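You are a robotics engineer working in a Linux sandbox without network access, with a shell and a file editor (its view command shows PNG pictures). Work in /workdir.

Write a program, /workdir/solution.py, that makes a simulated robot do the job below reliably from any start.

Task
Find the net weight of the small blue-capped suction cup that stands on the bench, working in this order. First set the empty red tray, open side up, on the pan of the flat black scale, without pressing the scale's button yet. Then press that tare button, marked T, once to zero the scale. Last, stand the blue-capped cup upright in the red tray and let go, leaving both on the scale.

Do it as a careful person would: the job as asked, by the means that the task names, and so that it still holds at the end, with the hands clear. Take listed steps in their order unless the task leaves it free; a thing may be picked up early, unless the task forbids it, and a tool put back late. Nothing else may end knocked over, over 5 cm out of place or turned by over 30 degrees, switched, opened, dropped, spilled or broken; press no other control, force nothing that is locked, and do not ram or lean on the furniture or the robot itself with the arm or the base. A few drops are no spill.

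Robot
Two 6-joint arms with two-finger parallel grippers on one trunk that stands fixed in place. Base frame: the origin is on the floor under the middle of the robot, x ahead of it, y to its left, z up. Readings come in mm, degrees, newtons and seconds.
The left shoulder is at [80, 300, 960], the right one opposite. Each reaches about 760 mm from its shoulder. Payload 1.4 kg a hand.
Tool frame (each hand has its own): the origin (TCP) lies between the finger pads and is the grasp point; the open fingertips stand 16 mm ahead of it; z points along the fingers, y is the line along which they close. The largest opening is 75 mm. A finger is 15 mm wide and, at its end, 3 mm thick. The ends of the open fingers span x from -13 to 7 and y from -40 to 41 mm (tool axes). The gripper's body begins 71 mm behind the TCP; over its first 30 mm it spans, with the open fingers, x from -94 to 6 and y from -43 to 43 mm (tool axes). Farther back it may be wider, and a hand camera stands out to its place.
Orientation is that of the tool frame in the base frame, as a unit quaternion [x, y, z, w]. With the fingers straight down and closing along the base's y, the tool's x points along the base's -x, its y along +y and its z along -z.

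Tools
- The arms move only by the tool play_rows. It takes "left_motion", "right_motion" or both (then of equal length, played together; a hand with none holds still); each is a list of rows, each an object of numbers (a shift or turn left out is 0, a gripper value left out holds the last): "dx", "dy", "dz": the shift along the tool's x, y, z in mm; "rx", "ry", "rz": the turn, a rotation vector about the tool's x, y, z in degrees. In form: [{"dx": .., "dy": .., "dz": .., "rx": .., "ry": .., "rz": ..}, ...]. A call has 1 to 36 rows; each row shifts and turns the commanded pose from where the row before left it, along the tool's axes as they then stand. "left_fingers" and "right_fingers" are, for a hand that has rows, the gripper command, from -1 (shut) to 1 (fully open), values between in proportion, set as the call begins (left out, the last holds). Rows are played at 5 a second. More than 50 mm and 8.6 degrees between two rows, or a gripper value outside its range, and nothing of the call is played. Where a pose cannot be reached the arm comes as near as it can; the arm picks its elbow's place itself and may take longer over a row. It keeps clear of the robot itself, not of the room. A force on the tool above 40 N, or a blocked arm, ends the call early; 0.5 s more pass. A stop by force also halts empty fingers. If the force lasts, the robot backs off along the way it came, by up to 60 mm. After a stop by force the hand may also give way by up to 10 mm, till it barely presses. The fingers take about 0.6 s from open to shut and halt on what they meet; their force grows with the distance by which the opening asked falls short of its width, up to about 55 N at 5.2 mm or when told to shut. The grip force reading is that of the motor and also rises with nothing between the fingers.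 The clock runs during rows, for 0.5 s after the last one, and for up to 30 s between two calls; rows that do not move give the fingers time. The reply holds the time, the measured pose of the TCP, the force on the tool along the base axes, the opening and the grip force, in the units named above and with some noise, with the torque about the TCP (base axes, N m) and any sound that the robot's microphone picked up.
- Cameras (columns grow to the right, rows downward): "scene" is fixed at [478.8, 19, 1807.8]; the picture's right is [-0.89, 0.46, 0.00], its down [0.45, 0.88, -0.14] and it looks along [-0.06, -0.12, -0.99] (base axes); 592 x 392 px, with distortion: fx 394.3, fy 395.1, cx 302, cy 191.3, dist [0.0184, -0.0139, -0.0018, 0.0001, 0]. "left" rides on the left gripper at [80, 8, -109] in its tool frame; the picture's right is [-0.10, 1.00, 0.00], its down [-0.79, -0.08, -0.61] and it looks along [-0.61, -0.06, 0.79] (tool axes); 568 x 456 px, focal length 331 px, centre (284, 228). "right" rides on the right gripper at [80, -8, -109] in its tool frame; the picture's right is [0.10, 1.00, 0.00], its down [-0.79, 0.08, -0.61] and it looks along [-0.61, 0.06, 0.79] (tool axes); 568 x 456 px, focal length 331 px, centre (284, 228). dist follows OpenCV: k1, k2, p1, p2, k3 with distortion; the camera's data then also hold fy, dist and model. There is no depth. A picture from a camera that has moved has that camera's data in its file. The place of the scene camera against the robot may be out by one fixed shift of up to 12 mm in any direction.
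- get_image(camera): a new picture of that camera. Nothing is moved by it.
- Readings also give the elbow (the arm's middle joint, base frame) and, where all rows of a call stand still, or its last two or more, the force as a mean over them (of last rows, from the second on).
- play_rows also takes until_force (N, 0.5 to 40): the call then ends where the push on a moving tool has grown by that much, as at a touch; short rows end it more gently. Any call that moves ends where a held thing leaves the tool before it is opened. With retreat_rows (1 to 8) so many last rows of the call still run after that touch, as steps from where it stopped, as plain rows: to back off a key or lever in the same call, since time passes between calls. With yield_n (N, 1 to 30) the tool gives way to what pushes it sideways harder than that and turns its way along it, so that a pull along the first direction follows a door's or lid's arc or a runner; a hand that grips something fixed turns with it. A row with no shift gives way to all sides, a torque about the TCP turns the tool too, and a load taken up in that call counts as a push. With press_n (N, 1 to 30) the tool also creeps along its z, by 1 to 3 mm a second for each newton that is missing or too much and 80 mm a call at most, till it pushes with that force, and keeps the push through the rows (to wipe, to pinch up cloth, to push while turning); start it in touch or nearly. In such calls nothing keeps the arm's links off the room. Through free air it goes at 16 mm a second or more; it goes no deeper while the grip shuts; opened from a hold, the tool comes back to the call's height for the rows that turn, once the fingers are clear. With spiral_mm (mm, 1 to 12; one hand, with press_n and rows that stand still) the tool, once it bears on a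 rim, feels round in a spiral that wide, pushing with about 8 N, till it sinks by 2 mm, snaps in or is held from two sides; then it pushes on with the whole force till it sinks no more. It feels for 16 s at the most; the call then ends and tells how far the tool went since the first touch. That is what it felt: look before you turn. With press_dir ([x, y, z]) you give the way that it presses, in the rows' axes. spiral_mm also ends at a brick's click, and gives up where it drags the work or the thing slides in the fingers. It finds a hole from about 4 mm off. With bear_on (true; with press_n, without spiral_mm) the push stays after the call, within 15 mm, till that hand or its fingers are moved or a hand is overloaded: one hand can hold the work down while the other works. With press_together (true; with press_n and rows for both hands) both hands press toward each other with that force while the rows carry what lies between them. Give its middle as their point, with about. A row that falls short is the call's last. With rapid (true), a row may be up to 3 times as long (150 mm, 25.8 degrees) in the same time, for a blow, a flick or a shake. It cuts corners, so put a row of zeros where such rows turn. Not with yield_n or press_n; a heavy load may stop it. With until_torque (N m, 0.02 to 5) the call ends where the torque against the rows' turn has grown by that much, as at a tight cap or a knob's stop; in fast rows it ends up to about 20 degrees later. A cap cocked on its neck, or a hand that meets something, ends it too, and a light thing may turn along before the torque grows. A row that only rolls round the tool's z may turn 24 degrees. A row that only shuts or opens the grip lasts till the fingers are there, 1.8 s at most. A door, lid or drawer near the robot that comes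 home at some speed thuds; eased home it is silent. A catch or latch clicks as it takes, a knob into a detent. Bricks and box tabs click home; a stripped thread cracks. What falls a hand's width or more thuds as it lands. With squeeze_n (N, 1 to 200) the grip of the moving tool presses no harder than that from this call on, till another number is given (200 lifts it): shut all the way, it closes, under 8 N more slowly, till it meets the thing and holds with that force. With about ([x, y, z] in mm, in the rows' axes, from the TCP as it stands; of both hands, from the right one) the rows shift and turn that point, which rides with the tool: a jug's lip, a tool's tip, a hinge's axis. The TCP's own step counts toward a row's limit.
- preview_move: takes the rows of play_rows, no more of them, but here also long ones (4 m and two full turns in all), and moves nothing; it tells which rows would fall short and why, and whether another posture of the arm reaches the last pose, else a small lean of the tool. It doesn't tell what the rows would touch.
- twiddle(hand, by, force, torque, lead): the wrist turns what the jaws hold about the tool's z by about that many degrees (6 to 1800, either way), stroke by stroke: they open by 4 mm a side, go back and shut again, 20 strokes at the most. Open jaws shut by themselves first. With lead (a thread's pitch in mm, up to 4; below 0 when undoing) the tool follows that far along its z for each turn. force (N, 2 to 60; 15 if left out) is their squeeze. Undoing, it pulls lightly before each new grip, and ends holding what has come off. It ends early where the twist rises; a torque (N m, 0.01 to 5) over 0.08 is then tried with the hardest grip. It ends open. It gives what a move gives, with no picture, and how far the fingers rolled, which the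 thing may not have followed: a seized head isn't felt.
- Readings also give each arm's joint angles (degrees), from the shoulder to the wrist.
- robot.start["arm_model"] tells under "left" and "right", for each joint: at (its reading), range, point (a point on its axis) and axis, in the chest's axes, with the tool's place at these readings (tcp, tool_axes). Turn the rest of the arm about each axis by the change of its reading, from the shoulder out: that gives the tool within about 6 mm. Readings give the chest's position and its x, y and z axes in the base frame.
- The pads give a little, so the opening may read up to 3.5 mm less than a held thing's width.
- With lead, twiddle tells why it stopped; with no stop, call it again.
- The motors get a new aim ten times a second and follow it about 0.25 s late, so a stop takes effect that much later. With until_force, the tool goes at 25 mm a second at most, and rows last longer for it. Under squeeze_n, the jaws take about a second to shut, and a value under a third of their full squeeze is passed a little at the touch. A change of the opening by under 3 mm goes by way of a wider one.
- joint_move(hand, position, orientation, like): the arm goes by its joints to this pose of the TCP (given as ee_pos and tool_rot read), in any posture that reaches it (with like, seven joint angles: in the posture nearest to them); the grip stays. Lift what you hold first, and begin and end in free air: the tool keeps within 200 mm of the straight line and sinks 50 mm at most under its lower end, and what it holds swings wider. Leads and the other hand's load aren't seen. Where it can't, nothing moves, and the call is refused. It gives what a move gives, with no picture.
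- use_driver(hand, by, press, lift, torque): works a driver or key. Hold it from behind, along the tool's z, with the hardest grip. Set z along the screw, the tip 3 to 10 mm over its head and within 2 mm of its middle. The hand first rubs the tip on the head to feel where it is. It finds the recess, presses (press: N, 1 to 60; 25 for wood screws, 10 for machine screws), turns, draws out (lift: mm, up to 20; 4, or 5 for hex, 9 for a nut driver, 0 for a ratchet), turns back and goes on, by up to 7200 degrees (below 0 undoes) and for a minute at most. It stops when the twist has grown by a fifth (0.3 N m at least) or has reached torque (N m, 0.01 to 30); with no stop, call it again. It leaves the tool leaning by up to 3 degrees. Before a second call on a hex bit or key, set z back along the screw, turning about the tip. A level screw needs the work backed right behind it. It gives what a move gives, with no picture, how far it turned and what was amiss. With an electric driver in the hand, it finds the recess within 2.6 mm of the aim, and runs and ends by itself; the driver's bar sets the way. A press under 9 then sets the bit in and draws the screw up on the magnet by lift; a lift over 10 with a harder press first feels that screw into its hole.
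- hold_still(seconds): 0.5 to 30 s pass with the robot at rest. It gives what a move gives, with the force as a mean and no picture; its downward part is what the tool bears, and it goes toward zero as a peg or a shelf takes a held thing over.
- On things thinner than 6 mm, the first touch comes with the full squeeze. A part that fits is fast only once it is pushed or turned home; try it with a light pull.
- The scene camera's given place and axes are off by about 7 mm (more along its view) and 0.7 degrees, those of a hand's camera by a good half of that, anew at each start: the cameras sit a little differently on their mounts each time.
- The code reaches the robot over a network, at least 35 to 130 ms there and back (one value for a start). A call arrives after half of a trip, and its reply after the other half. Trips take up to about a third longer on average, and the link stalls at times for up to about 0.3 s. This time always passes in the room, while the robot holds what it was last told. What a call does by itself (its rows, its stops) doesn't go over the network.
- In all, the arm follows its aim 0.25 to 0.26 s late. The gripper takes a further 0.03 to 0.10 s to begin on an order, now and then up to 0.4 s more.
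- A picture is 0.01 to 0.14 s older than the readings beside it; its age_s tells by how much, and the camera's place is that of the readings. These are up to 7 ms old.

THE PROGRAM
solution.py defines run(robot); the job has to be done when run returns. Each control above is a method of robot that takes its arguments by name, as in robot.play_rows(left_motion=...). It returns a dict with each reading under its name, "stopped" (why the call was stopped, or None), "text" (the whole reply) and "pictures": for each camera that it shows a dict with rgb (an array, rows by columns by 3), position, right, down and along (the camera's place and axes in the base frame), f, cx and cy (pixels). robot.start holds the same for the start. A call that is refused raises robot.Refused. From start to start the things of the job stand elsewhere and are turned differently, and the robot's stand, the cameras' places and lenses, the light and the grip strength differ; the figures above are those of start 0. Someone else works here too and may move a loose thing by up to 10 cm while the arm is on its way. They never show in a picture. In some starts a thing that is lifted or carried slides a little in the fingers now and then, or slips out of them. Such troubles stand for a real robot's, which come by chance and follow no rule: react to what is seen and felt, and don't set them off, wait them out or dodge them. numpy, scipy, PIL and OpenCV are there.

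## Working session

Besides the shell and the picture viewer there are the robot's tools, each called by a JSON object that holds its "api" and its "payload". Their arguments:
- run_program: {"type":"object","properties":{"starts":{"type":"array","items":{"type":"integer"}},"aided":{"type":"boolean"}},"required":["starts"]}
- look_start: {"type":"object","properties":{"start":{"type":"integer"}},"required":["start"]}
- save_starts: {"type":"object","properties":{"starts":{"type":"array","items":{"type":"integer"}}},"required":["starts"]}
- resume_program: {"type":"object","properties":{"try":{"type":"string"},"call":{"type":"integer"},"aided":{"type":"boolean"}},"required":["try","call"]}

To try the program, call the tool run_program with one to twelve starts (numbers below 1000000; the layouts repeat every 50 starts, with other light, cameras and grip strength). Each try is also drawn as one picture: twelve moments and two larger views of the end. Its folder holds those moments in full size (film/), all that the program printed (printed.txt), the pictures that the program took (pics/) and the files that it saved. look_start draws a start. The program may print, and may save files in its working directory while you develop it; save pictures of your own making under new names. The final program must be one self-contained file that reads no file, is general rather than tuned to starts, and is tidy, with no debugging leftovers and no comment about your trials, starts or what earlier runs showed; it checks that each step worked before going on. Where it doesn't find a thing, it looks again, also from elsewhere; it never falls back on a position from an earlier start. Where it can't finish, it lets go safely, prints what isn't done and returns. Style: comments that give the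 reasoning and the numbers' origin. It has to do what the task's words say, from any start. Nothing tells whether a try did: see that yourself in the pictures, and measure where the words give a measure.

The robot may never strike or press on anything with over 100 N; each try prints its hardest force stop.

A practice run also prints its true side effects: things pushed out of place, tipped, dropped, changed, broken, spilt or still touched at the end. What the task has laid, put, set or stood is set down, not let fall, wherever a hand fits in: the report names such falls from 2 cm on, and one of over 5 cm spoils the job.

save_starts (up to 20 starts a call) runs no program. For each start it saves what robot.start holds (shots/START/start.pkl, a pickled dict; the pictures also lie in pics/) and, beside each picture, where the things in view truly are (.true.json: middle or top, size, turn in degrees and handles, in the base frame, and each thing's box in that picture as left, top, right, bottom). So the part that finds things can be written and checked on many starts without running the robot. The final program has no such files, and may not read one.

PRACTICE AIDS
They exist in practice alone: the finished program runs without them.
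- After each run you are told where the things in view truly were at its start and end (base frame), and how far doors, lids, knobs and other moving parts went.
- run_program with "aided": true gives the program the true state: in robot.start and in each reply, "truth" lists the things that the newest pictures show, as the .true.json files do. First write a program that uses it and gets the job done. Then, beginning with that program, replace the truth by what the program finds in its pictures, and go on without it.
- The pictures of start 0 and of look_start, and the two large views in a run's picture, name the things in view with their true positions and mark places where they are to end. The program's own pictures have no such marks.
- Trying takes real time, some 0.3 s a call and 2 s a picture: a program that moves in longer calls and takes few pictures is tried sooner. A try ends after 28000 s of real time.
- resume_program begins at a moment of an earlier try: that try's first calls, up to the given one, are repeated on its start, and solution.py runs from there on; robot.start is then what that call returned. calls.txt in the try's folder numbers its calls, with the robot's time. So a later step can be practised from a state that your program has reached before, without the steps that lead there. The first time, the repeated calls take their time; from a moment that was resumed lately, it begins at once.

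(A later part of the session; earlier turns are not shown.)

```bash
cd /workdir; ls; ls dev; wc -l dev/p*.py; cat mk.sh; cat dev/p1_base.py dev/p6_arm.py
```

```text
brief.sh
dev
dev.txt
mk.sh
pics
runs
shots
solution.py
start0
summ.py
cal1.py
cal2.py
cal3.py
cal4.py
common.py
ed.py
kin.py
lag.py
p1_base.py
p2_vision.py
p3_handcam.py
p4_scene.py
p5_close.py
p6_arm.py
p7_plan.py
p8_job.py
probe1.py
probe2.py
probelib.py
replay.py
sheet.py
show.py
t2.py
t3.py
t4.py
t5.py
t6.py
t7.py
t_plan.py
t_scene.py
tail.py
tips.py
tips2.py
  168 dev/p1_base.py
  171 dev/p2_vision.py
   62 dev/p3_handcam.py
  115 dev/p4_scene.py
   92 dev/p5_close.py
  198 dev/p6_arm.py
  209 dev/p7_plan.py
  222 dev/p8_job.py
   47 dev/probe1.py
   51 dev/probe2.py
   33 dev/probelib.py
 1368 total
#!/bin/bash
cd /workdir
if [ "$1" = final ]; then cat dev/p[0-9]_*.py | grep -v '#DEV' > solution.py
else cat dev/p[0-9]_*.py dev/tail.py $1 > solution.py; fi
python3 -c "exec(open('solution.py').read())" && wc -l solution.py
"""Net weight of the suction cup: tray onto the scale, tare, cup into the tray.

The scene camera (good to about 20 mm) tells where things are and checks each
step. The arm's readings are off by several degrees, so every grip and the
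press are aimed with the hand's own camera, which sees the thing and the
fingertips together. Lengths are in mm, angles in degrees unless said otherwise.
"""
import itertools

import cv2
import numpy as np
from scipy.optimize import linprog
from scipy.spatial.transform import Rotation

UP = np.array([0.0, 0.0, 1.0])

# ---- The bench and the things on it, as measured -------------------------
BENCH_Z = 820.0
BENCH_EDGE_X = 370.0
REACH_X = 800.0  # nothing beyond can be gripped
TRAVEL_Z = BENCH_Z + 120  # fingertips well over the tallest stack, the cup in the tray on the scale
HOVER = 35.0  # over a grip: the fingertips are then level with the thing's top or higher
STAND_OFF = 110.0  # behind a grip: from there the hand camera sees most of the tray
CARRY_GAP = 18.0  # under a carried thing: the arm may sag by a centimetre

# Tray frame: origin in the middle of its underside, x along the short side.
TRAY_HALF = np.array([73.0, 103.0])  # over the lip, which stands out 3 mm
TRAY_HEIGHT = 28.0
TRAY_FLOOR = 4.0

# Scale frame: origin in the middle of its top, x from the display to the pan.
SCALE_HALF = np.array([110.0, 85.0])
SCALE_HEIGHT = 18.0
PAN = np.array([18.0, 0.0, 0.0])
BUTTON = np.array([-86.0, -55.0, 3.0])
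DISPLAY_MIDDLE = np.array([-86.3, 0.0, 0.5])
DISPLAY_HALF = np.array([12.3, 30.5])

# Cup frame: origin under the skirt, z up through the cap and its stud.
SKIRT_RADIUS = 18.0
CAP_RADIUS = 14.0
CAP_MIDDLE = np.array([0.0, 0.0, 19.0])
CUP_HEIGHT = 43.0


class Unfinished(Exception):
    """A step cannot be done; the text says why."""


class Upset(Exception):
    """Things are not as the step expected: it has to look again and start anew."""


# ---- Geometry ------------------------------------------------------------
def xyz(x=0.0, y=0.0, z=0.0):
    return np.stack(np.broadcast_arrays(x, y, z), axis=-1).astype(float)


def turn(x=0.0, y=0.0, z=0.0):
    """Rotation matrices of rotation vectors."""
    vectors = xyz(x, y, z)
    return Rotation.from_rotvec(vectors.reshape(-1, 3), degrees=True).as_matrix().reshape(vectors.shape + (3,))


def turn_vector(R):
    return Rotation.from_matrix(R).as_rotvec(degrees=True)


def unit(v):
    return v / np.linalg.norm(v, axis=-1, keepdims=True)


def wrap(angle, period=360.0):
    return (angle + period / 2) % period - period / 2


def bearing(v):
    return np.degrees(np.arctan2(v[..., 1], v[..., 0]))


def flat_distance(a, b):
    return np.linalg.norm(np.asarray(a)[..., :2] - np.asarray(b)[..., :2], axis=-1)


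class Pose:
    """A frame, or an array of them: origin p, axes in the columns of R. `a @ b` chains two."""

    def __init__(self, p=(0, 0, 0), R=np.eye(3)):
        shape = np.broadcast_shapes(np.shape(p)[:-1], np.shape(R)[:-2])
        self.p, self.R = np.zeros(shape + (3,)) + p, np.zeros(shape + (3, 3)) + R

    @staticmethod
    def join(poses):
        return Pose(np.vstack([a.p.reshape(-1, 3) for a in poses]), np.vstack([a.R.reshape(-1, 3, 3) for a in poses]))

    def __getitem__(self, index):
        return Pose(self.p[index], self.R[index])

    def __matmul__(self, other):
        return Pose(self.p + (self.R @ other.p[..., None])[..., 0], self.R @ other.R)

    def at(self, points):
        """Where a point, or a list of points, given in this frame lies outside it."""
        if np.ndim(points) == 1:
            return self.p + self.R @ np.asarray(points, float)
        return self.p[..., None, :] + np.asarray(points, float) @ np.swapaxes(self.R, -1, -2)

    def inverse(self):
        back = Pose(R=np.swapaxes(self.R, -1, -2))
        return back @ Pose(-self.p)

    def shifted(self, by):
        return Pose(self.p + by, self.R)

    def levelled(self, z):
        """The same place and heading, flat at height z."""
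        return Pose(xyz(self.p[..., 0], self.p[..., 1], z), turn(z=self.yaw))

    @property
    def yaw(self):
        # From the y axis, which stays level when a hand leans forward.
        return wrap(bearing(self.R[..., 1]) - 90)

    @property
    def tilt(self):
        return np.degrees(np.arccos(np.clip(self.R[..., 2, 2], -1, 1)))


def hand_axes(heading, lean, roll=0.0):
    """Tool axes with the fingers down, then swung forward by `lean` and to the left by `roll`."""
    return turn(z=heading) @ turn(x=roll) @ turn(y=-np.asarray(lean)) @ np.diag([-1.0, 1.0, -1.0])


def grid(*axes):
    """Every combination of the given values, as one flat array for each."""
    return [a.ravel() for a in np.meshgrid(*axes, indexing="ij")]


def rounded_ring(half, radius, z, spacing=12.0):
    """Points round a level rectangle with rounded corners."""
    points = []
    for start, sign in zip((0, 90, 180, 270), ((1, 1), (-1, 1), (-1, -1), (1, -1))):
        a = np.radians(start + np.linspace(0, 90, 7))
        points += list((np.asarray(half) - radius) * sign + radius * np.c_[np.cos(a), np.sin(a)])
    ring = np.vstack([np.linspace(a, b, int(np.ceil(np.linalg.norm(b - a) / spacing - 1e-6)), endpoint=False)
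                      for a, b in zip(points, points[1:] + points[:1])])
    return np.c_[ring, np.full(len(ring), z)]


def circle(radius, z):
    return rounded_ring((radius, radius), radius, z)


def box_distance(frame, half, points):
    """Level distance of points from a frame's rectangle, below 0 inside it."""
    over = np.abs((np.asarray(points) - frame.p) @ turn(z=frame.yaw))[..., :2] - half
    return np.linalg.norm(np.maximum(over, 0), axis=-1) + np.minimum(over.max(axis=-1), 0)


# Outlines for fitting, as convex parts: the tray's lip and tub, the cup's blue cap.
TRAY_SHAPE = [np.vstack([rounded_ring(TRAY_HALF - inset, 19.5 - inset / 2, z, 20) for inset, z in part])
              for part in ([(0, 28), (0, 23.5)], [(2.5, 24), (7.7, 6), (9.5, 1.8), (14, 0)])]
CAP_SHAPE = [np.vstack([circle(CAP_RADIUS - inset, z) for inset, z in ((1.7, 10.4), (0, 12.1), (0, 26.8), (0.8, 27.6))])]
TRAY_RIM = rounded_ring(TRAY_HALF, 19.5, TRAY_HEIGHT, 20)
TRAY_UNDERSIDE = xyz(*grid(np.linspace(-59, 59, 15), np.linspace(-89, 89, 21)))
DISPLAY_CORNERS = DISPLAY_MIDDLE + np.array([(-1, -1, 0), (-1, 1, 0), (1, 1, 0), (1, -1, 0)]) * [*DISPLAY_HALF, 0]


# ---- An arm --------------------------------------------------------------
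class Arm:
    """One arm with its gripper and camera. Poses are in the frame of its own readings."""

    FULL_OPENING = 75.0
    # Most mm and degrees in one row (a row may have 50 and 8.6).
    FAST, CARRY, GENTLE = (36.0, 6.0), (20.0, 4.0), (8.0, 2.5)

    def __init__(self, robot, side):
        self.robot, self.side = robot, side
        self.camera = HandCamera(side)
        model = robot.start["arm_model"][side]
        chest = Pose(robot.start["chest position"], np.transpose(robot.start["chest axes"]))
        self.base, shoulder, _, elbow, wrist, roll, spin = chest.at(model["point"])
        tool = chest @ Pose(model["tcp"], np.transpose(model["tool_axes"]))
        hub = spin + tool.R[:, 2] * ((roll - spin) @ tool.R[:, 2])  # where the last two axes meet
        self.shoulder = (flat_distance(shoulder, self.base), shoulder[2])
        self.links = np.linalg.norm([elbow - shoulder, wrist - elbow, hub - wrist], axis=1)
        self.hub = tool.inverse().at(hub)
        self.wrist_stop = self.joints(tool)[3] + model["range"][4][1] - model["at"][4]
        self.spin_stop = model["range"][6][1]
        self.read(robot.start)
        self.command = self.tool
        # Friction leaves each joint short of its aim by about this much; refined on the way.
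        self.slack = np.array([0.2, 0.65, 0.65, 0.35, 0.3, 0.3])
        self.loaded, self.sag = False, np.zeros(6)
        # By how much the readings are turned and shifted from the truth, with the arm
        # pointing ahead. The error sits in the joints, so it swings with the arm.
        self.skew, self.offset, self.calibrated = np.eye(3), np.zeros(3), False
        outward = 55 if side == "left" else -55
        self.rest = Pose([*(self.base + turn(z=outward) @ [250, 0, 0])[:2], BENCH_Z + 180], hand_axes(outward / 2, 10))

    def read(self, reply):
        self.tool = Pose(reply[f"{self.side}_ee_pos"], Rotation.from_quat(reply[f"{self.side}_tool_rot"]).as_matrix())
        self.opening = reply[f"{self.side}_gripper_width"]
        self.heard = str(reply.get("heard", ""))

    # Kinematics: a turning base, three parallel joints, then roll and spin about the hub.
    def solve(self, tool):
        """Joint angles for tool poses, and how many mm of reach each leaves over."""
        upper, fore, last = self.links
        hub = tool.at(self.hub)
        swing = bearing(hub - self.base)
        m = turn(z=-swing) @ tool.R @ np.diag([-1.0, 1.0, -1.0])
        pitch = -np.arctan2(m[..., 0, 2], m[..., 2, 2])
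        roll, spin = -np.arcsin(np.clip(m[..., 1, 2], -1, 1)), np.arctan2(m[..., 1, 0], m[..., 1, 1])
        out = flat_distance(hub, self.base) - self.shoulder[0] - last * np.sin(pitch)
        up = hub[..., 2] - self.shoulder[1] + last * np.cos(pitch)
        span = np.hypot(out, up)
        elbow = np.arccos(np.clip((span ** 2 - upper ** 2 - fore ** 2) / (2 * upper * fore), -1, 0.99))
        shoulder = np.arctan2(out, up) - np.arctan2(fore * np.sin(elbow), upper + fore * np.cos(elbow))
        angles = np.degrees([shoulder, elbow, np.pi - shoulder - elbow - pitch, roll, spin])
        return np.stack([swing, *angles], axis=-1), upper + fore - span

    def joints(self, tool):
        return self.solve(tool)[0]

    def forward(self, joints):
        swing, shoulder, elbow, wrist, roll, spin = np.moveaxis(joints, -1, 0)
        slopes = np.radians(np.stack([shoulder, shoulder + elbow, shoulder + elbow + wrist], axis=-1))
        hub = xyz(self.shoulder[0] + np.sin(slopes) @ self.links, 0, self.shoulder[1] + np.cos(slopes) @ self.links)
        axes = turn(y=shoulder + elbow + wrist - 180) @ turn(x=roll) @ turn(z=spin) @ np.diag([-1.0, 1.0, -1.0])
        return Pose([*self.base[:2], 0], turn(z=swing)) @ Pose(hub, axes) @ Pose(-self.hub)

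    def leeway(self, tool):
        """How far, in mm, poses stay inside what the arm can do; a degree at the wrist is about 4 mm."""
        joints, spare = self.solve(tool)
        _, _, elbow, wrist, roll, spin = np.moveaxis(joints, -1, 0)
        return np.min([spare - 5, 4 * (150 - elbow), 4 * (self.wrist_stop - 2 - wrist),
                       4 * (75 - np.abs(roll)), 4 * (self.spin_stop - 4 - np.abs(spin))], axis=0)

    # Motion
    def play(self, rows, **options):
        for first in range(0, len(rows), 36):
            reply = self.robot.play_rows(**{f"{self.side}_motion": rows[first:first + 36]}, **options)
            self.read(reply)
            if reply["stopped"]:
                self.command = self.tool  # as the robot does after a stop
                raise Upset(reply["stopped"])

    def follow(self, poses, pace, touching=False):
        """Go through poses, by the joints between them, easing in and out.

        Each joint is aimed past its goal by its slack, so that friction leaves
        it on the goal. Moves in free air teach that slack, or a load's sag.
        """
        knots = self.joints(Pose.join([self.tool, poses]))
        between = np.linspace(0, len(knots) - 1, 8 * len(knots))
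        dense = np.stack([np.interp(between, range(len(knots)), k) for k in knots.T], axis=-1)
        path = self.forward(dense)
        steps = path[:-1].inverse() @ path[1:]
        effort = np.cumsum([0, *np.max([np.linalg.norm(steps.p, axis=1) / pace[0],
                                        np.linalg.norm(turn_vector(steps.R), axis=1) / pace[1]], axis=0)])
        speed = np.convolve(np.ones(int(effort[-1]) + 1), np.ones(3))
        marks = effort[-1] * np.cumsum(speed) / speed.sum()
        lead, before, rows = self.joints(self.command) - knots[0] - self.sag, knots[0], []
        for joints in np.stack([np.interp(marks, effort, d) for d in dense.T], axis=-1):
            lead, before = np.clip(lead + 6 * (joints - before), -self.slack, self.slack), joints
            rows += self.rows_to(self.forward(joints + lead + self.sag))
        self.play(rows)
        miss = np.clip(knots[-1] - self.joints(self.tool), -1, 1) * (not touching)
        if self.loaded:
            self.sag = np.clip(self.sag + 0.6 * miss, -1.5, 1.5)
        else:
            self.slack = np.clip(self.slack + 0.35 * miss * lead / self.slack, 0.05, 1.5)

    def rows_to(self, aim):
        """Rows that take the commanded pose to `aim`."""
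        step = self.command.inverse() @ aim
        spin = turn_vector(step.R)
        count = int(max(np.linalg.norm(step.p) / 48, np.linalg.norm(spin) / 8.3)) + 1
        self.command = aim
        return [dict(zip(("dx", "dy", "dz", "rx", "ry", "rz"),
                         (np.r_[step.p @ turn(*spin * i / count), spin] / count).tolist())) for i in range(count)]

    def straight(self, goal, pace=GENTLE, touching=False):
        share = np.linspace(0, 1, 7)[1:, None]
        spin = turn_vector(self.tool.R.T @ goal.R) * share
        self.follow(Pose(self.tool.p + share * (goal.p - self.tool.p), self.tool.R @ turn(*spin.T)), pace, touching)

    def settle(self, goal, within, pace=GENTLE):
        """Go straight to a pose and make up for what the soft joints miss."""
        for _ in range(4):
            self.straight(goal, pace)
            if (np.abs(goal.p - self.tool.p) < within).all():
                break

    def set_fingers(self, opening, **options):
        """Open or shut the fingers and give them the time that this takes."""
        fingers = {f"{self.side}_fingers": 2 * opening / self.FULL_OPENING - 1}
        self.play([{"dx": 0.0}] * (4 if opening else 7), **fingers, **options)

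    def within_reach(self, pose):
        """The pose, drawn in toward the shoulder as far as is needed to reach it."""
        inward = unit((self.base - pose.p) * [1, 1, 0])
        options = pose.shifted(np.arange(0, 500, 5)[:, None] * inward)
        return options[np.argmax(np.minimum(self.leeway(options), 3))]

    def rise_clear(self):
        """Straight up off the work, then on to a height where nothing on the bench is in the way."""
        if self.tool.p[2] < TRAVEL_Z - 15:
            lifts = np.linspace(0, TRAVEL_Z - self.tool.p[2], 7)[1:]
            self.follow(Pose.join([self.within_reach(self.tool.shifted(UP * lift)) for lift in lifts]), self.CARRY)

    def travel(self, goal):
        self.rise_clear()
        if self.opening < self.FULL_OPENING - 1:
            self.set_fingers(self.FULL_OPENING)
        self.follow(self.within_reach(goal.shifted(UP * max(0, TRAVEL_Z - goal.p[2]))), self.FAST)

    def park(self):
        """Out of the scene camera's sight of the bench, and out of the other arm's way."""
        if np.linalg.norm(self.tool.p - self.rest.p) > 30:
            self.travel(self.rest)

    # Sight
    def view(self):
        picture = self.robot.get_image(camera=self.side)["pictures"][self.side]
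        return self.camera.view(picture, self.tool, self.opening)

    def seat_camera(self):
        """Find the camera's seat, with the open fingertips before some bare stretch of bench."""
        for heading, lean in itertools.product((0.5, 0, -0.5, -1), (30, 40, 20)):
            if self.camera.seated:
                return
            self.travel(Pose(self.rest.p, hand_axes(heading * self.rest.yaw, lean)))
            self.view()

    def look_at(self, place, aside=0.0):
        """A view with the place a little short of the fingertips; `aside` swings the hand round it."""
        self.seat_camera()
        axes = hand_axes(bearing(place - self.base) + aside, 25)
        self.travel(Pose(place, axes) @ Pose(xyz(z=-150)))
        return self.view()

    def error_at(self, tool):
        """What takes true frames near the tool into the frame of the readings."""
        swing = turn(z=self.joints(tool)[..., 0])
        return Pose(tool.p + swing @ self.offset, swing @ self.skew @ np.swapaxes(swing, -1, -2)) @ Pose(-tool.p)

    def as_read(self, tool):
        """What the readings must show for the tool to be truly at these poses."""
        return self.error_at(tool) @ tool

    def as_seen(self, thing):
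        """Where a thing that truly has this frame appears from here."""
        return self.error_at(self.tool) @ thing

    def as_true(self, seen):
        return self.error_at(self.tool).inverse() @ seen

    def calibrate(self, seen, thing):
        """Take the readings' errors from how a thing of known frame appears."""
        error, swing = seen @ thing.inverse(), turn(z=self.joints(self.tool)[0])
        self.skew, self.offset = swing.T @ error.R @ swing, (error.at(self.tool.p) - self.tool.p) @ swing
        self.calibrated = True
```

```bash
cd /workdir; cat dev/p7_plan.py
```

```text
# ---- Planning ------------------------------------------------------------
class Relief:
    """How high things stand over the bench, cell by cell, and where it is bare."""

    MARGIN = 8.0  # kept free round everything, for what the scene camera is off

    def __init__(self, scene, scale, tray, cup, moving):
        """`moving` is the frame, tray or cup, of the thing that is about to be lifted away."""
        self.cells = np.dstack([Scene.ORIGIN + Scene.CELL * np.moveaxis(np.indices(Scene.CELLS), 0, -1),
                                np.full(Scene.CELLS, BENCH_Z)])
        pixels = scene.project(self.cells)
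        from_scale = box_distance(scale, SCALE_HALF, self.cells)
        from_tray = box_distance(tray, TRAY_HALF, self.cells)
        from_cup = flat_distance(self.cells, cup.at(CAP_MIDDLE)) - (SKIRT_RADIUS if cup.tilt < 45 else 27)
        named = np.min([from_scale, from_tray, from_cup], axis=0) < 16  # with their shadows
        bare = cv2.medianBlur((sample(scene.bare, pixels) > 0.5).astype(np.uint8), 7)
        bench = cv2.fillPoly(np.zeros_like(bare), [cv2.convexHull(contour(blobs(bare | named, 1)[0]))], 1) > 0
        dark = cv2.medianBlur(((sample(scene.paleness, pixels, 1) < 0.3) & bench & ~named).astype(np.uint8), 9)
        self.free = (bare > 0) | named & (self.cells[..., 0] > BENCH_EDGE_X)
        self.button = scale.at(BUTTON)
        # Unknown dark things are taken to be as high as the other tray.
        self.height = np.max([40.0 * cv2.dilate(dark, np.ones((5, 5))), SCALE_HEIGHT * (from_scale < self.MARGIN)], 0)
        if moving is not tray:
            wall = np.where(from_tray > -12 - self.MARGIN, TRAY_HEIGHT, TRAY_FLOOR)
            self.raise_to(tray.p[2] + wall, from_tray < self.MARGIN)
        if moving is not cup:
            self.raise_to(cup.at(CAP_MIDDLE)[2] + CUP_HEIGHT - CAP_MIDDLE[2], from_cup < self.MARGIN + 4)

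    def raise_to(self, z, where):
        self.height = np.maximum(self.height, (z - BENCH_Z) * where)

    @staticmethod
    def look_up(chart, points):
        cell = np.clip(np.round((points[..., :2] - Scene.ORIGIN) / Scene.CELL).astype(int), 0, np.array(chart.shape) - 1)
        return chart[cell[..., 0], cell[..., 1]]

    def clearance(self, points):
        """The least height of each set of points over whatever is under them."""
        guard = (SCALE_HEIGHT + 15) * (flat_distance(points, self.button) < 24)  # no finger near the button
        return (points[..., 2] - BENCH_Z - np.maximum(self.look_up(self.height, points), guard)).min(axis=-1)

    def has_room(self, points):
        return self.look_up(self.free & (self.height == 0), points).all(axis=-1)


def hand_points(opening):
    """Points on the underside of the fingers, the gripper's body and the camera's 25 mm cube."""
    fingers = [(x, s * (opening / 2 + y), z) for z, front, thick in ((16, -4, 3), (-10, -22, 9), (-35, -50, 18))
               for x in (front, 6) for y in (0, thick) for s in (-1, 1)]
    body = itertools.product((-94, -44, 6), (-60, -30, 0, 30, 60), [-68])
    camera = itertools.product((66, 94), (-20, 0, 20), (-97, -121))
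    return np.array([*fingers, *body, *camera], float)


class Tray:
    """How the tray is seen and held: by a wall, one finger inside and one outside."""

    name = "tray"
    find = staticmethod(close_tray)
    opening, held_width, release = 42.0, (1.0, 9.0), 38.0
    held_doubt = (4, 4, 8, 4)  # it may droop or swing in the pinch
    squeeze = 200  # all there is: the whole tray hangs sideways from the pinch
    middle = xyz(z=TRAY_HEIGHT / 2)
    shape = np.vstack(TRAY_SHAPE)
    footprint = np.vstack([TRAY_RIM * [k, k, 0] for k in (1, 0.7, 0.35)])

    @staticmethod
    def grips():
        """Tool poses in the tray's frame, and what each costs."""
        side, way, lean, along = grid([0, 90, 180, 270], [-1, 1], np.arange(0, 51, 5), [-45, -22, 0, 22, 45])
        wall = np.where(side % 180, TRAY_HALF[1], TRAY_HALF[0]) - 6.5
        # The walls slope outward by 8 degrees; the fingers do the same, so the tray hangs level.
        # At 24 mm the fingertips stay 3 mm over the tray's floor.
        grips = Pose(R=turn(z=side)) @ Pose(xyz(wall, along, 24), hand_axes(90 * way, lean, 8 * way))
        return grips, ((lean - 22) / 20) ** 2 + 0.5 * np.maximum(lean - 40, 0) + (along / 16) ** 2 + wall / 100

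    @staticmethod
    def rests():
        x, y, yaw = grid(np.arange(450, 651, 25), np.arange(-250, 351, 30), np.arange(-180, 180, 15))
        return Pose(xyz(x, y, BENCH_Z), turn(z=yaw))


class Cup:
    """How the cup is seen and held: across its blue cap."""

    name = "cup"
    find = staticmethod(close_cup)
    opening, held_width, release = 62.0, (21.0, 37.0), 52.0
    held_doubt = (1.5, 4, 0.001, 0.001)  # the fingers hide too much of the cap to tell its tilt
    squeeze = 25
    middle = CAP_MIDDLE
    shape = np.vstack([circle(SKIRT_RADIUS, 0), *CAP_SHAPE, circle(5, CUP_HEIGHT)])
    footprint = np.vstack([circle(SKIRT_RADIUS + 8, z)[::2] for z in (0, CUP_HEIGHT)])

    @staticmethod
    def grips():
        heading, lean = grid(np.arange(-180, 180, 15), np.arange(0, 46, 5))
        # At 23 mm the pads cover the cap and the fingertips stay over the skirt's brim.
        grips = Pose(xyz(z=23), hand_axes(heading, lean))
        return grips, ((lean - 20) / 20) ** 2 + 0.5 * np.maximum(lean - 40, 0)

    @staticmethod
    def rests():
        x, y, yaw = grid(np.arange(440, 601, 40), np.arange(-200, 201, 25), np.arange(-180, 180, 30))
        return Pose(xyz(x, y, BENCH_Z), turn(z=yaw))


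def reach_cost(leeway):
    """Nothing with 25 mm in hand for errors of sight, rising to the edge of reach."""
    return np.where(leeway > 0, 3 * np.clip(1 - leeway / 25, 0, 1) ** 2, np.inf)


def posture_cost(arm, tools):
    """What it costs to work at tool poses and just over them; a straight wrist is read most truly."""
    roll, spin = np.moveaxis(arm.joints(tools)[..., 4:], -1, 0)
    leeway = np.minimum(arm.leeway(tools), arm.leeway(tools.shifted(UP * HOVER)) + 4)
    return reach_cost(leeway) + (roll / 60) ** 2 + (spin / 90) ** 2


def carry_path(arm, kind, grip, start, goal, relief):
    """The cheapest way for the held thing from over `start` to over `goal`: its frames and the cost.

    It stays low, so that a slip is only a short fall, and rises early over
    what is in the way. It had rather go round tall things and the button.
    """
    share = np.linspace(0, 1, 25)
    first, last = start @ grip, goal @ grip
    attitude = turn(z=-first.yaw) @ first.R
    pitch = turn_vector(attitude.T @ turn(z=-last.yaw) @ last.R)
    line = goal.at(kind.middle) - start.at(kind.middle)
    aside = unit(np.cross(UP, line) + 1e-6)
    ground = cv2.dilate(relief.height, np.ones((7, 7)))
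    best = (None, np.inf)
    for bulge, haste in itertools.product((0, -40, 40, -90, 90), (1, 0.5, 2)):
        turned = share ** haste if haste >= 1 else 1 - (1 - share) ** 2
        axes = turn(z=first.yaw + turned * (last.yaw - first.yaw)) @ attitude @ turn(*np.outer(pitch, turned)) @ grip.R.T
        middles = start.at(kind.middle) + np.outer(share, line) + np.outer(bulge * np.sin(np.pi * share), aside)
        path = Pose(middles, axes) @ Pose(-kind.middle)
        outline = path.at(kind.footprint)
        under = relief.look_up(ground, outline).max(axis=1)
        way = np.cumsum([0, *np.linalg.norm(np.diff(outline, axis=0), axis=2).max(axis=1)])
        height = (under - 0.8 * np.abs(way - way[:, None])).max(axis=1) + CARRY_GAP
        path = path.shifted(np.outer(BENCH_Z + height - path.at(kind.shape)[..., 2].min(axis=1), UP))
        cost = (reach_cost(arm.leeway(path @ grip).min() + 4) + way[-1] / 400
                + 4 * (under.max() > max(under[0], under[-1], SCALE_HEIGHT)) * (kind is Tray)
                + 4 * (flat_distance(outline, relief.button).min() < 18))
        if cost < best[1]:
            best = (path, cost)
    return best


def plan_move(arms, kind, start, goals, goal_costs, relief):
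    """The arm, grip and destination for the thing's next move, or None.

    The destination is one of the goals; or, where no one grip reaches both ends
    well, a bare place on the bench from which a second grip does.
    """
    grips, grip_costs = kind.grips()

    def hold_costs(frames, opening):
        """By frame, arm and grip."""
        tools = frames[:, None] @ grips
        costs = np.stack([posture_cost(arm, tools) for arm in arms], axis=1) + grip_costs / 2
        reached = np.isfinite(costs).any(axis=1)
        reached[reached] = relief.clearance(tools[reached].at(hand_points(opening))) > 1
        return np.where(reached[:, None], costs, np.inf)

    picking = hold_costs(Pose.join([start]), kind.opening)
    placing = hold_costs(goals, kind.release) + goal_costs[:, None, None]
    rests = kind.rests()
    rests = rests[relief.has_room(rests.at(kind.footprint * 1.1))]
    resting = hold_costs(rests, kind.opening)
    onward = np.minimum((resting + placing.min(axis=0)).min(axis=(1, 2), initial=np.inf),
                        30 + flat_distance(rests.p, goals.p[0]) / 20)  # or at least get nearer
    onward += flat_distance(rests.p, goals.p[0]) / 400 + 4  # a second grip is worth 4 of discomfort
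    ends = Pose.join([goals, rests])
    totals = picking + np.concatenate([placing, resting + onward[:, None, None]])
    rough = totals + (flat_distance(ends.p, start.p) / 400)[:, None, None]
    best = (None, np.inf)
    for index in np.argsort(rough, axis=None)[:150]:
        end, arm, grip = np.unravel_index(index, totals.shape)
        if rough[end, arm, grip] >= best[1] - 0.5:
            break
        cost = totals[end, arm, grip] + carry_path(arms[arm], kind, grips[grip], start, ends[end], relief)[1]
        if cost < best[1]:
            best = ((arms[arm], grips[grip], ends[end]), cost)
    return best[0]


def pan_goals(scale):
    """Frames for the tray on the pan that leave the display in sight and the button free for a finger."""
    ahead, askew, flip = grid([3, 8, 13], np.arange(-10, 31, 5), [0, 180])
    goals = scale @ Pose(PAN + xyz(ahead), turn(z=askew + flip))
    fit = np.array([leaves_controls_free(goals[i], scale, 8) for i in range(len(ahead))])
    return goals[fit], ((ahead / 10) ** 2 + (askew / 18) ** 2)[fit]


def leaves_controls_free(tray, scale, spare=0.0):
    """Whether the tray's lip stays off the display, and 24 mm (the finger's slope) from the button's middle."""
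    return (box_distance(tray, TRAY_HALF, scale.at(BUTTON)) > 24 + spare
            and box_distance(tray, TRAY_HALF, scale.at(DISPLAY_CORNERS)).min() > spare - 5)


def tray_goals(tray):
    """Frames for the cup standing in the tray, the middle preferred."""
    x, y, yaw = grid([-15, 0, 15], [-30, -15, 0, 15, 30], np.arange(-180, 180, 15))
    return tray @ Pose(xyz(x, y, TRAY_FLOOR), turn(z=yaw)), (np.hypot(x, y) / 25) ** 2
```

```bash
cd /workdir; cat dev/p8_job.py; cat dev/tail.py
```

```text
# ---- The job -------------------------------------------------------------
class Job:
    """The three steps. What comes next is always decided from a fresh look at the bench."""

    FINGERTIP = np.array([3.5, 0.0, 16.0])  # near the shut fingers' lowest edge when they lean forward

    def __init__(self, robot):
        self.robot = robot
        self.arms = [Arm(robot, side) for side in ("left", "right")]
        self.scene_shift = None  # what the scene camera's place is off, once a hand camera has told
        self.scene = self.scale = self.tray = self.cup = None
        self.tared = False
        self.presses = 0

    # Looking
    def overhead(self):
        picture = self.robot.get_image(camera="scene")["pictures"]["scene"]
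        return Scene(picture, 0.0 if self.scene_shift is None else self.scene_shift)

    def survey(self):
        """Take the arms out of sight and find the three things from above."""
        for arm in self.arms:
            arm.park()
        self.scene = self.overhead()
        self.scale = self.scene.scale() or self.scale
        if not self.scale:
            raise Upset("the scale is not in sight")
        self.tray = self.scene.tray(self.scale)
        if not self.tray:
            raise Upset("the tray is not in sight")
        places = self.scene.cups()
        if not places:
            raise Upset("the cup is not in sight")
        place = min(places, key=lambda p: flat_distance(p, (self.cup or self.tray).p))
        floor = self.floor_at(place)
        self.cup = Pose(self.scene.on_level(self.scene.project(place + CAP_MIDDLE), floor + CAP_MIDDLE[2])[0] - CAP_MIDDLE)

    def floor_at(self, place):
        """The height of what the cup would stand on there."""
        if box_distance(self.tray, TRAY_HALF, place) < 0:
            return self.tray.p[2] + TRAY_FLOOR
        return BENCH_Z + SCALE_HEIGHT * (box_distance(self.scale, SCALE_HALF, place) < 0)

    def tray_is_on_pan(self):
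        # The pan is 140 mm across, so with its middle within 25 mm the tray rests squarely on it.
        return flat_distance(self.tray.p, self.scale.at(PAN)) < 25 and leaves_controls_free(self.tray, self.scale)

    def cup_is_in_tray(self):
        return box_distance(self.tray, TRAY_HALF, self.cup.p) < -(SKIRT_RADIUS + 14) and self.cup.tilt < 20

    def plan_press(self):
        """The arm for the button, and its tool pose on the button in the scale's frame."""
        heading, lean = grid(np.arange(-40, 41, 5), np.arange(15, 41, 5))
        touches = Pose(BUTTON, hand_axes(heading, lean)) @ Pose(-self.FINGERTIP)
        costs = np.array([posture_cost(arm, self.scale @ touches) for arm in self.arms]) + (heading / 50) ** 2 + lean / 30
        if not np.isfinite(costs.min()):
            raise Unfinished("the scale's button is out of reach")
        arm, touch = np.unravel_index(costs.argmin(), costs.shape)
        return self.arms[arm], touches[touch]

    def visit_scale(self):
        """Bring a hand camera over the display: the arm, its pose for a press, the scale as seen, and the view."""
        arm, touch = self.plan_press()
        arm.seat_camera()
        for aside, back in ((25, 75), (25, 110), (-15, 90), (65, 90)):
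            vantage = arm.as_read(self.scale @ Pose(xyz(y=aside)) @ touch @ Pose(xyz(z=-back)))
            arm.travel(vantage)
            view = arm.view()
            seen = close_scale(view, arm.as_seen(self.scale), arm.tool.p, WIDE_DOUBT)
            if seen:
                arm.calibrate(seen, self.scale)
                return arm, touch, seen, view
        raise Upset("the hand camera does not find the scale")

    def align_scene_camera(self):
        arm, _, seen, _ = self.visit_scale()
        # The scene camera is off by about twice as much as an arm, so most of their difference is its own.
        self.scene_shift = (arm.as_read(arm.tool).p - arm.tool.p) * [0.75, 0.75, 0]
        arm.calibrate(seen, self.scale.shifted(self.scene_shift))

    # Moving a thing
    def sight(self, arm, kind, expected, doubt, within):
        """The thing's frame by the hand camera, if it is still about where it was."""
        seen = kind.find(arm.view(), expected, arm.tool.p, doubt)
        if not seen:
            raise Upset(f"the hand camera does not find the {kind.name}")
        if flat_distance(seen.at(kind.footprint), expected.at(kind.footprint)).max() > within:
            raise Upset(f"the {kind.name} is not where it was seen before")
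        return seen

    def pick(self, arm, kind, grip, thing):
        arm.seat_camera()
        if kind is Cup and not arm.calibrated:
            seen = close_tray(arm.look_at(self.tray.p), self.tray, arm.tool.p, WIDE_DOUBT)
            if seen:
                arm.calibrate(seen, self.tray)
        arm.travel(arm.as_read(thing @ grip @ Pose(xyz(z=-STAND_OFF))))
        seen = self.sight(arm, kind, arm.as_seen(thing), WIDE_DOUBT, 35)
        if kind is Tray and thing.tilt < 1:
            arm.calibrate(seen, thing)
        arm.settle(arm.within_reach((seen @ grip).shifted(UP * HOVER)), (4, 4, 8), arm.CARRY)
        arm.set_fingers(kind.opening)
        seen = self.sight(arm, kind, seen, CLOSE_DOUBT, 12)
        for _ in range(3):
            arm.settle(seen @ grip, 2.5)
            seen = self.sight(arm, kind, seen, CLOSE_DOUBT, 12)
            if np.abs((seen @ grip).p - arm.tool.p).max() < 4:
                break
        arm.set_fingers(0, squeeze_n=kind.squeeze)
        arm.loaded = True
        self.check_hold(arm, kind)

    @staticmethod
    def check_hold(arm, kind):
        if not kind.held_width[0] < arm.opening < kind.held_width[1]:
            raise Upset(f"the {kind.name} is not between the fingers")

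    def measure_grip(self, arm, kind, grip):
        """The grip as it is now: the thing may have sagged or slid."""
        self.check_hold(arm, kind)
        seen = kind.find(arm.view(), arm.tool @ grip.inverse(), arm.tool.p, kind.held_doubt)
        return seen.inverse() @ arm.tool if seen else grip

    def set_down(self, arm, kind, down):
        """Lower the held thing till it stands, and let go."""
        arm.settle(down.shifted(UP * 8), (2.5, 2.5, 5))
        for beyond in (1, 5):  # the soft arm presses with under half a newton for each mm
            arm.straight(down.shifted(-UP * beyond), touching=True)
            if arm.tool.p[2] < down.p[2] + 8:
                break
        arm.set_fingers(kind.release)
        arm.loaded, arm.sag = False, np.zeros(6)
        arm.rise_clear()

    def move(self, kind, thing, goals, goal_costs):
        """Take a thing to one of the goals, or to a place on the way there."""
        relief = Relief(self.scene, self.scale, self.tray, self.cup, thing)
        plan = plan_move(self.arms, kind, thing, goals, goal_costs, relief)
        if not plan:
            raise Upset(f"no grip reaches the {kind.name}")
        arm, grip, end = plan
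        self.pick(arm, kind, grip, thing)
        arm.settle(arm.tool.shifted(UP * CARRY_GAP), (9, 9, 5))
        grip = self.measure_grip(arm, kind, grip)
        path, _ = carry_path(arm, kind, grip, thing, end, relief)
        if path is None:
            self.set_down(arm, kind, arm.as_read(thing @ grip))
            raise Upset(f"the {kind.name} sits too far askew in the fingers")
        arm.follow(arm.as_read(path @ grip), arm.CARRY)
        grip = self.measure_grip(arm, kind, grip)
        down = arm.as_read(end @ grip)
        if kind is Tray:  # from above, tray and scale are seen with the same error
            believed = arm.as_true(arm.tool @ grip.inverse())
            held = self.overhead().held_tray(believed) or believed
            print("  held tray", held.p - believed.p, held.yaw - believed.yaw) #DEV
            down = down.shifted((believed.p - held.p) * [1, 1, 0])
        self.set_down(arm, kind, down)

    def let_go(self):
        for arm in self.arms:
            if arm.loaded and arm.opening > 1:
                arm.set_fingers(Cup.release)
            arm.loaded, arm.sag = False, np.zeros(6)
            arm.rise_clear()

    # The scale
    def tare(self):
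        arm, touch, seen, view = self.visit_scale()
        vantage = arm.tool
        grams = read_display(view, seen)
        if grams == 0 and self.presses:
            self.tared = True
            return
        if not grams:
            raise Upset("the display does not show the tray's weight")
        arm.set_fingers(0, squeeze_n=20)
        for height in (30, 12):
            arm.settle(seen @ Pose(UP * height) @ touch, (1.5, 1.5, 4), arm.CARRY)
            seen = close_scale(arm.view(), seen, arm.tool.p, CLOSE_DOUBT) or seen
        arm.settle(seen @ Pose(UP * 8) @ touch, (1.5, 1.5, 4))
        self.presses += 1
        arm.straight(seen @ Pose(-UP * (10 + 8 * self.presses)) @ touch, touching=True)
        print("  heard", arm.heard) #DEV
        arm.straight(seen @ Pose(UP * 30) @ touch, touching=True)
        arm.straight(vantage, arm.CARRY)
        view = arm.view()
        seen = close_scale(view, seen, arm.tool.p, WIDE_DOUBT)
        self.tared = bool(seen) and read_display(view, seen) == 0

    def weigh(self):
        """The net weight, after a close look that the cup stands upright."""
        arm, _, seen, view = self.visit_scale()
        grams = read_display(view, seen)
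        arm.park()
        return grams

    def next_step(self):
        """Do what the bench's state calls for; True once nothing is left."""
        self.survey()
        if self.scene_shift is None:
            self.align_scene_camera()
        elif not self.tray_is_on_pan():
            self.move(Tray, self.tray, *pan_goals(self.scale))
        elif not self.tared:
            self.tare()
        elif not self.cup_is_in_tray():
            self.move(Cup, self.cup, *tray_goals(self.tray))
        else:
            print(f"Done. Net weight of the cup: {self.weigh()} g.")
            return True
        return False


def run(robot):
    job = Job(robot)
    for _ in range(14):
        try:
            if job.next_step():
                return
        except Upset as upset:
            print(f"Looking again: {upset}.")
            job.let_go()


# ======== DEV LOGGING ========
import pickle as _pk, time as _tm
np.set_printoptions(suppress=True, linewidth=220, precision=1)
_print = print; _OUT = open('dev.txt', 'w')
def print(*a):
    _print(*a, file=_OUT, flush=True)
    if str(a[0]).startswith(('Done', 'Not done', 'END')): _print(*a)
_LOG = []; _ST = {'truth': [], 'n': 0, 't': 0, 'pic': None}
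def _f(P):
    if P is None: return 'None'
    if isinstance(P, Pose): return f'{P.p} yaw{P.yaw:.1f} tilt{min(P.tilt,180-P.tilt):.1f}'
    return str(P)
def _truth():
    out = ''
    for t in _ST['truth'] or []:
        k = {'red hold tray': 'tray', 'blue-capped suction cup': 'cup', 'check scale': 'scale'}.get(t['name'])
        if k and 'centre' in t: out += f" {k}{t['centre'][:2]}z{t['foot_top_z'][0]} y{t.get('yaw')} t{t.get('tilt')}"
        if 'tare' in t['name'] and t.get('now'): out += f" btn {t['now']}"
    return ' TRUE' + out if out else ''
class _Robot:
    def __init__(s, r): s.r = r; s.start = r.start; s.Refused = r.Refused
    def play_rows(s, **k):
        rep = s.r.play_rows(**k); _ST['n'] += 1; _ST['t'] = rep['time']; _ST['rep'] = rep
        snd = [l for l in rep['text'].split('\n') if 'sound' in l or 'heard' in l]
        if snd or rep['stopped']: print('   !!', _ST['n'], snd, rep['stopped'])
        return rep
    def hold_still(s, **k):
        _ST['n'] += 1; return s.r.hold_still(**k)
    def get_image(s, camera):
        rep = s.r.get_image(camera=camera); _ST['n'] += 1; _ST['truth'] = rep.get('truth'); return rep
def _pack(v):
    d = dict(v.__dict__); d = {k: d[k] for k in ('position', 'axes', 'focal', 'centre', 'dist')}
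    d['png'] = cv2.imencode('.png', np.dstack([v.rgb.clip(0,255).astype(np.uint8), v.hidden]))[1]; return d
def _plain(x):
    if isinstance(x, Pose): return ('Pose', x.p, x.R)
    if isinstance(x, View): return ('View', _pack(x))
    if isinstance(x, (list, tuple)): return [_plain(y) for y in x]
    return x
def _wrapfind(name, f):
    def g(*a):
        t = _tm.process_time(); r = f(*a)
        print(f"  [{_ST['n']}] {name}: {_f(r)}" + (f' d{r.p - a[1].p}' if isinstance(r, Pose) and isinstance(a[1], Pose) else '') + f' {_tm.process_time()-t:.1f}s' + _truth())
        _LOG.append((_ST['n'], name, _plain(a), _plain(r), _ST['truth'])); return r
    return g
for _n in ('close_tray', 'close_cup', 'close_scale', 'read_display', 'fallen_cup'):
    if _n in globals(): globals()[_n] = _wrapfind(_n, globals()[_n])
Tray.find = staticmethod(close_tray); Cup.find = staticmethod(close_cup)
def _after(cls, name, say):
    f = getattr(cls, name)
    def g(s, *a, **k):
        r = None
        try:
            r = f(s, *a, **k); return r
        finally: say(s, r, *a, **k)
    setattr(cls, name, g)
def _sayfollow(s, r, poses, pace, touching=False):
    g = Pose.join([poses])[-1]
    print(f"     [{_ST['n']}] t{_ST['t']} {s.side[0]} to {_f(g)} err{s.tool.p - g.p} F{_ST['rep'][s.side + '_force']} w{s.opening} lw{s.leeway(g):.0f}" + ' touch' * touching)
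_after(Arm, 'follow', _sayfollow)
_J = []; _rt = Arm.rows_to; _fo = Arm.follow
def _rows_to(s, aim): _ST.setdefault('aims', []).append(s.joints(aim)); return _rt(s, aim)
def _follow(s, poses, pace, touching=False):
    _ST['aims'] = [s.joints(s.command)]; q0 = s.joints(s.tool); sl = s.slack.copy()
    _fo(s, poses, pace, touching)
    _J.append(dict(side=s.side, q0=q0, aims=np.array(_ST['aims']), goal=s.joints(Pose.join([poses])[-1]), q=s.joints(s.tool), F=_ST['rep'][s.side + '_force'], M=_ST['rep'][s.side + '_moment'], w=s.opening, touch=touching, slack=sl, n=_ST['n']))
Arm.rows_to = _rows_to; Arm.follow = _follow
_after(Arm, 'set_fingers', lambda s, r, o, **k: print(f"     [{_ST['n']}] fingers {o} -> {s.opening} f{_ST['rep'][s.side + '_grasp_force']} at {s.tool.p}"))
_after(Arm, 'calibrate', lambda s, r, *a: print('  calib', s.side, turn_vector(s.skew), f'offset {s.offset} reach {flat_distance(s.tool.p, s.base):.0f} cam', s.camera.place, s.camera.tip_scores.round(2).tolist()))
_after(Scene, 'held_tray', lambda s, r, g: _LOG.append((_ST['n'], 'held_tray', _plain([s, g]), _plain(r), _ST['truth'])))
def _saysurvey(s, r):
    print(f"SURVEY [{_ST['n']}] t{_ST['t']} scale {_f(s.scale)} ({getattr(s.scene,'score',0):.2f}) tray {_f(s.tray)} cup {_f(s.cup)} shift {s.scene_shift}" + _truth())
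    if s.scene: _LOG.append((_ST['n'], 'survey', _plain([s.scene]), _plain([s.scale, s.tray, s.cup]), _ST['truth']))
_after(Job, 'survey', _saysurvey)
_after(Job, 'measure_grip', lambda s, r, a, k, g: r and print('  grip change', r.p - g.p, turn_vector(r.R @ g.R.T), 'believed', k.name, _f(a.as_true(a.tool @ r.inverse())), f'reach {flat_distance(a.tool.p, a.base):.0f}', _truth()))
_pm = plan_move
def plan_move(arms, kind, start, *a):
    t = _tm.process_time(); r = _pm(arms, kind, start, *a)
    print('PLAN', kind.name, r and f'{r[0].side} grip {_f(r[1])} end {_f(r[2])}', f'{_tm.process_time()-t:.1f}s'); return r
_run = run
def run(robot):
    try: _run(_Robot(robot))
    finally:
        print('END calls', _ST['n'], 'time', _ST['t']); _pk.dump(_LOG, open('log.pkl', 'wb')); _pk.dump(_J, open('joints.pkl', 'wb'))
```

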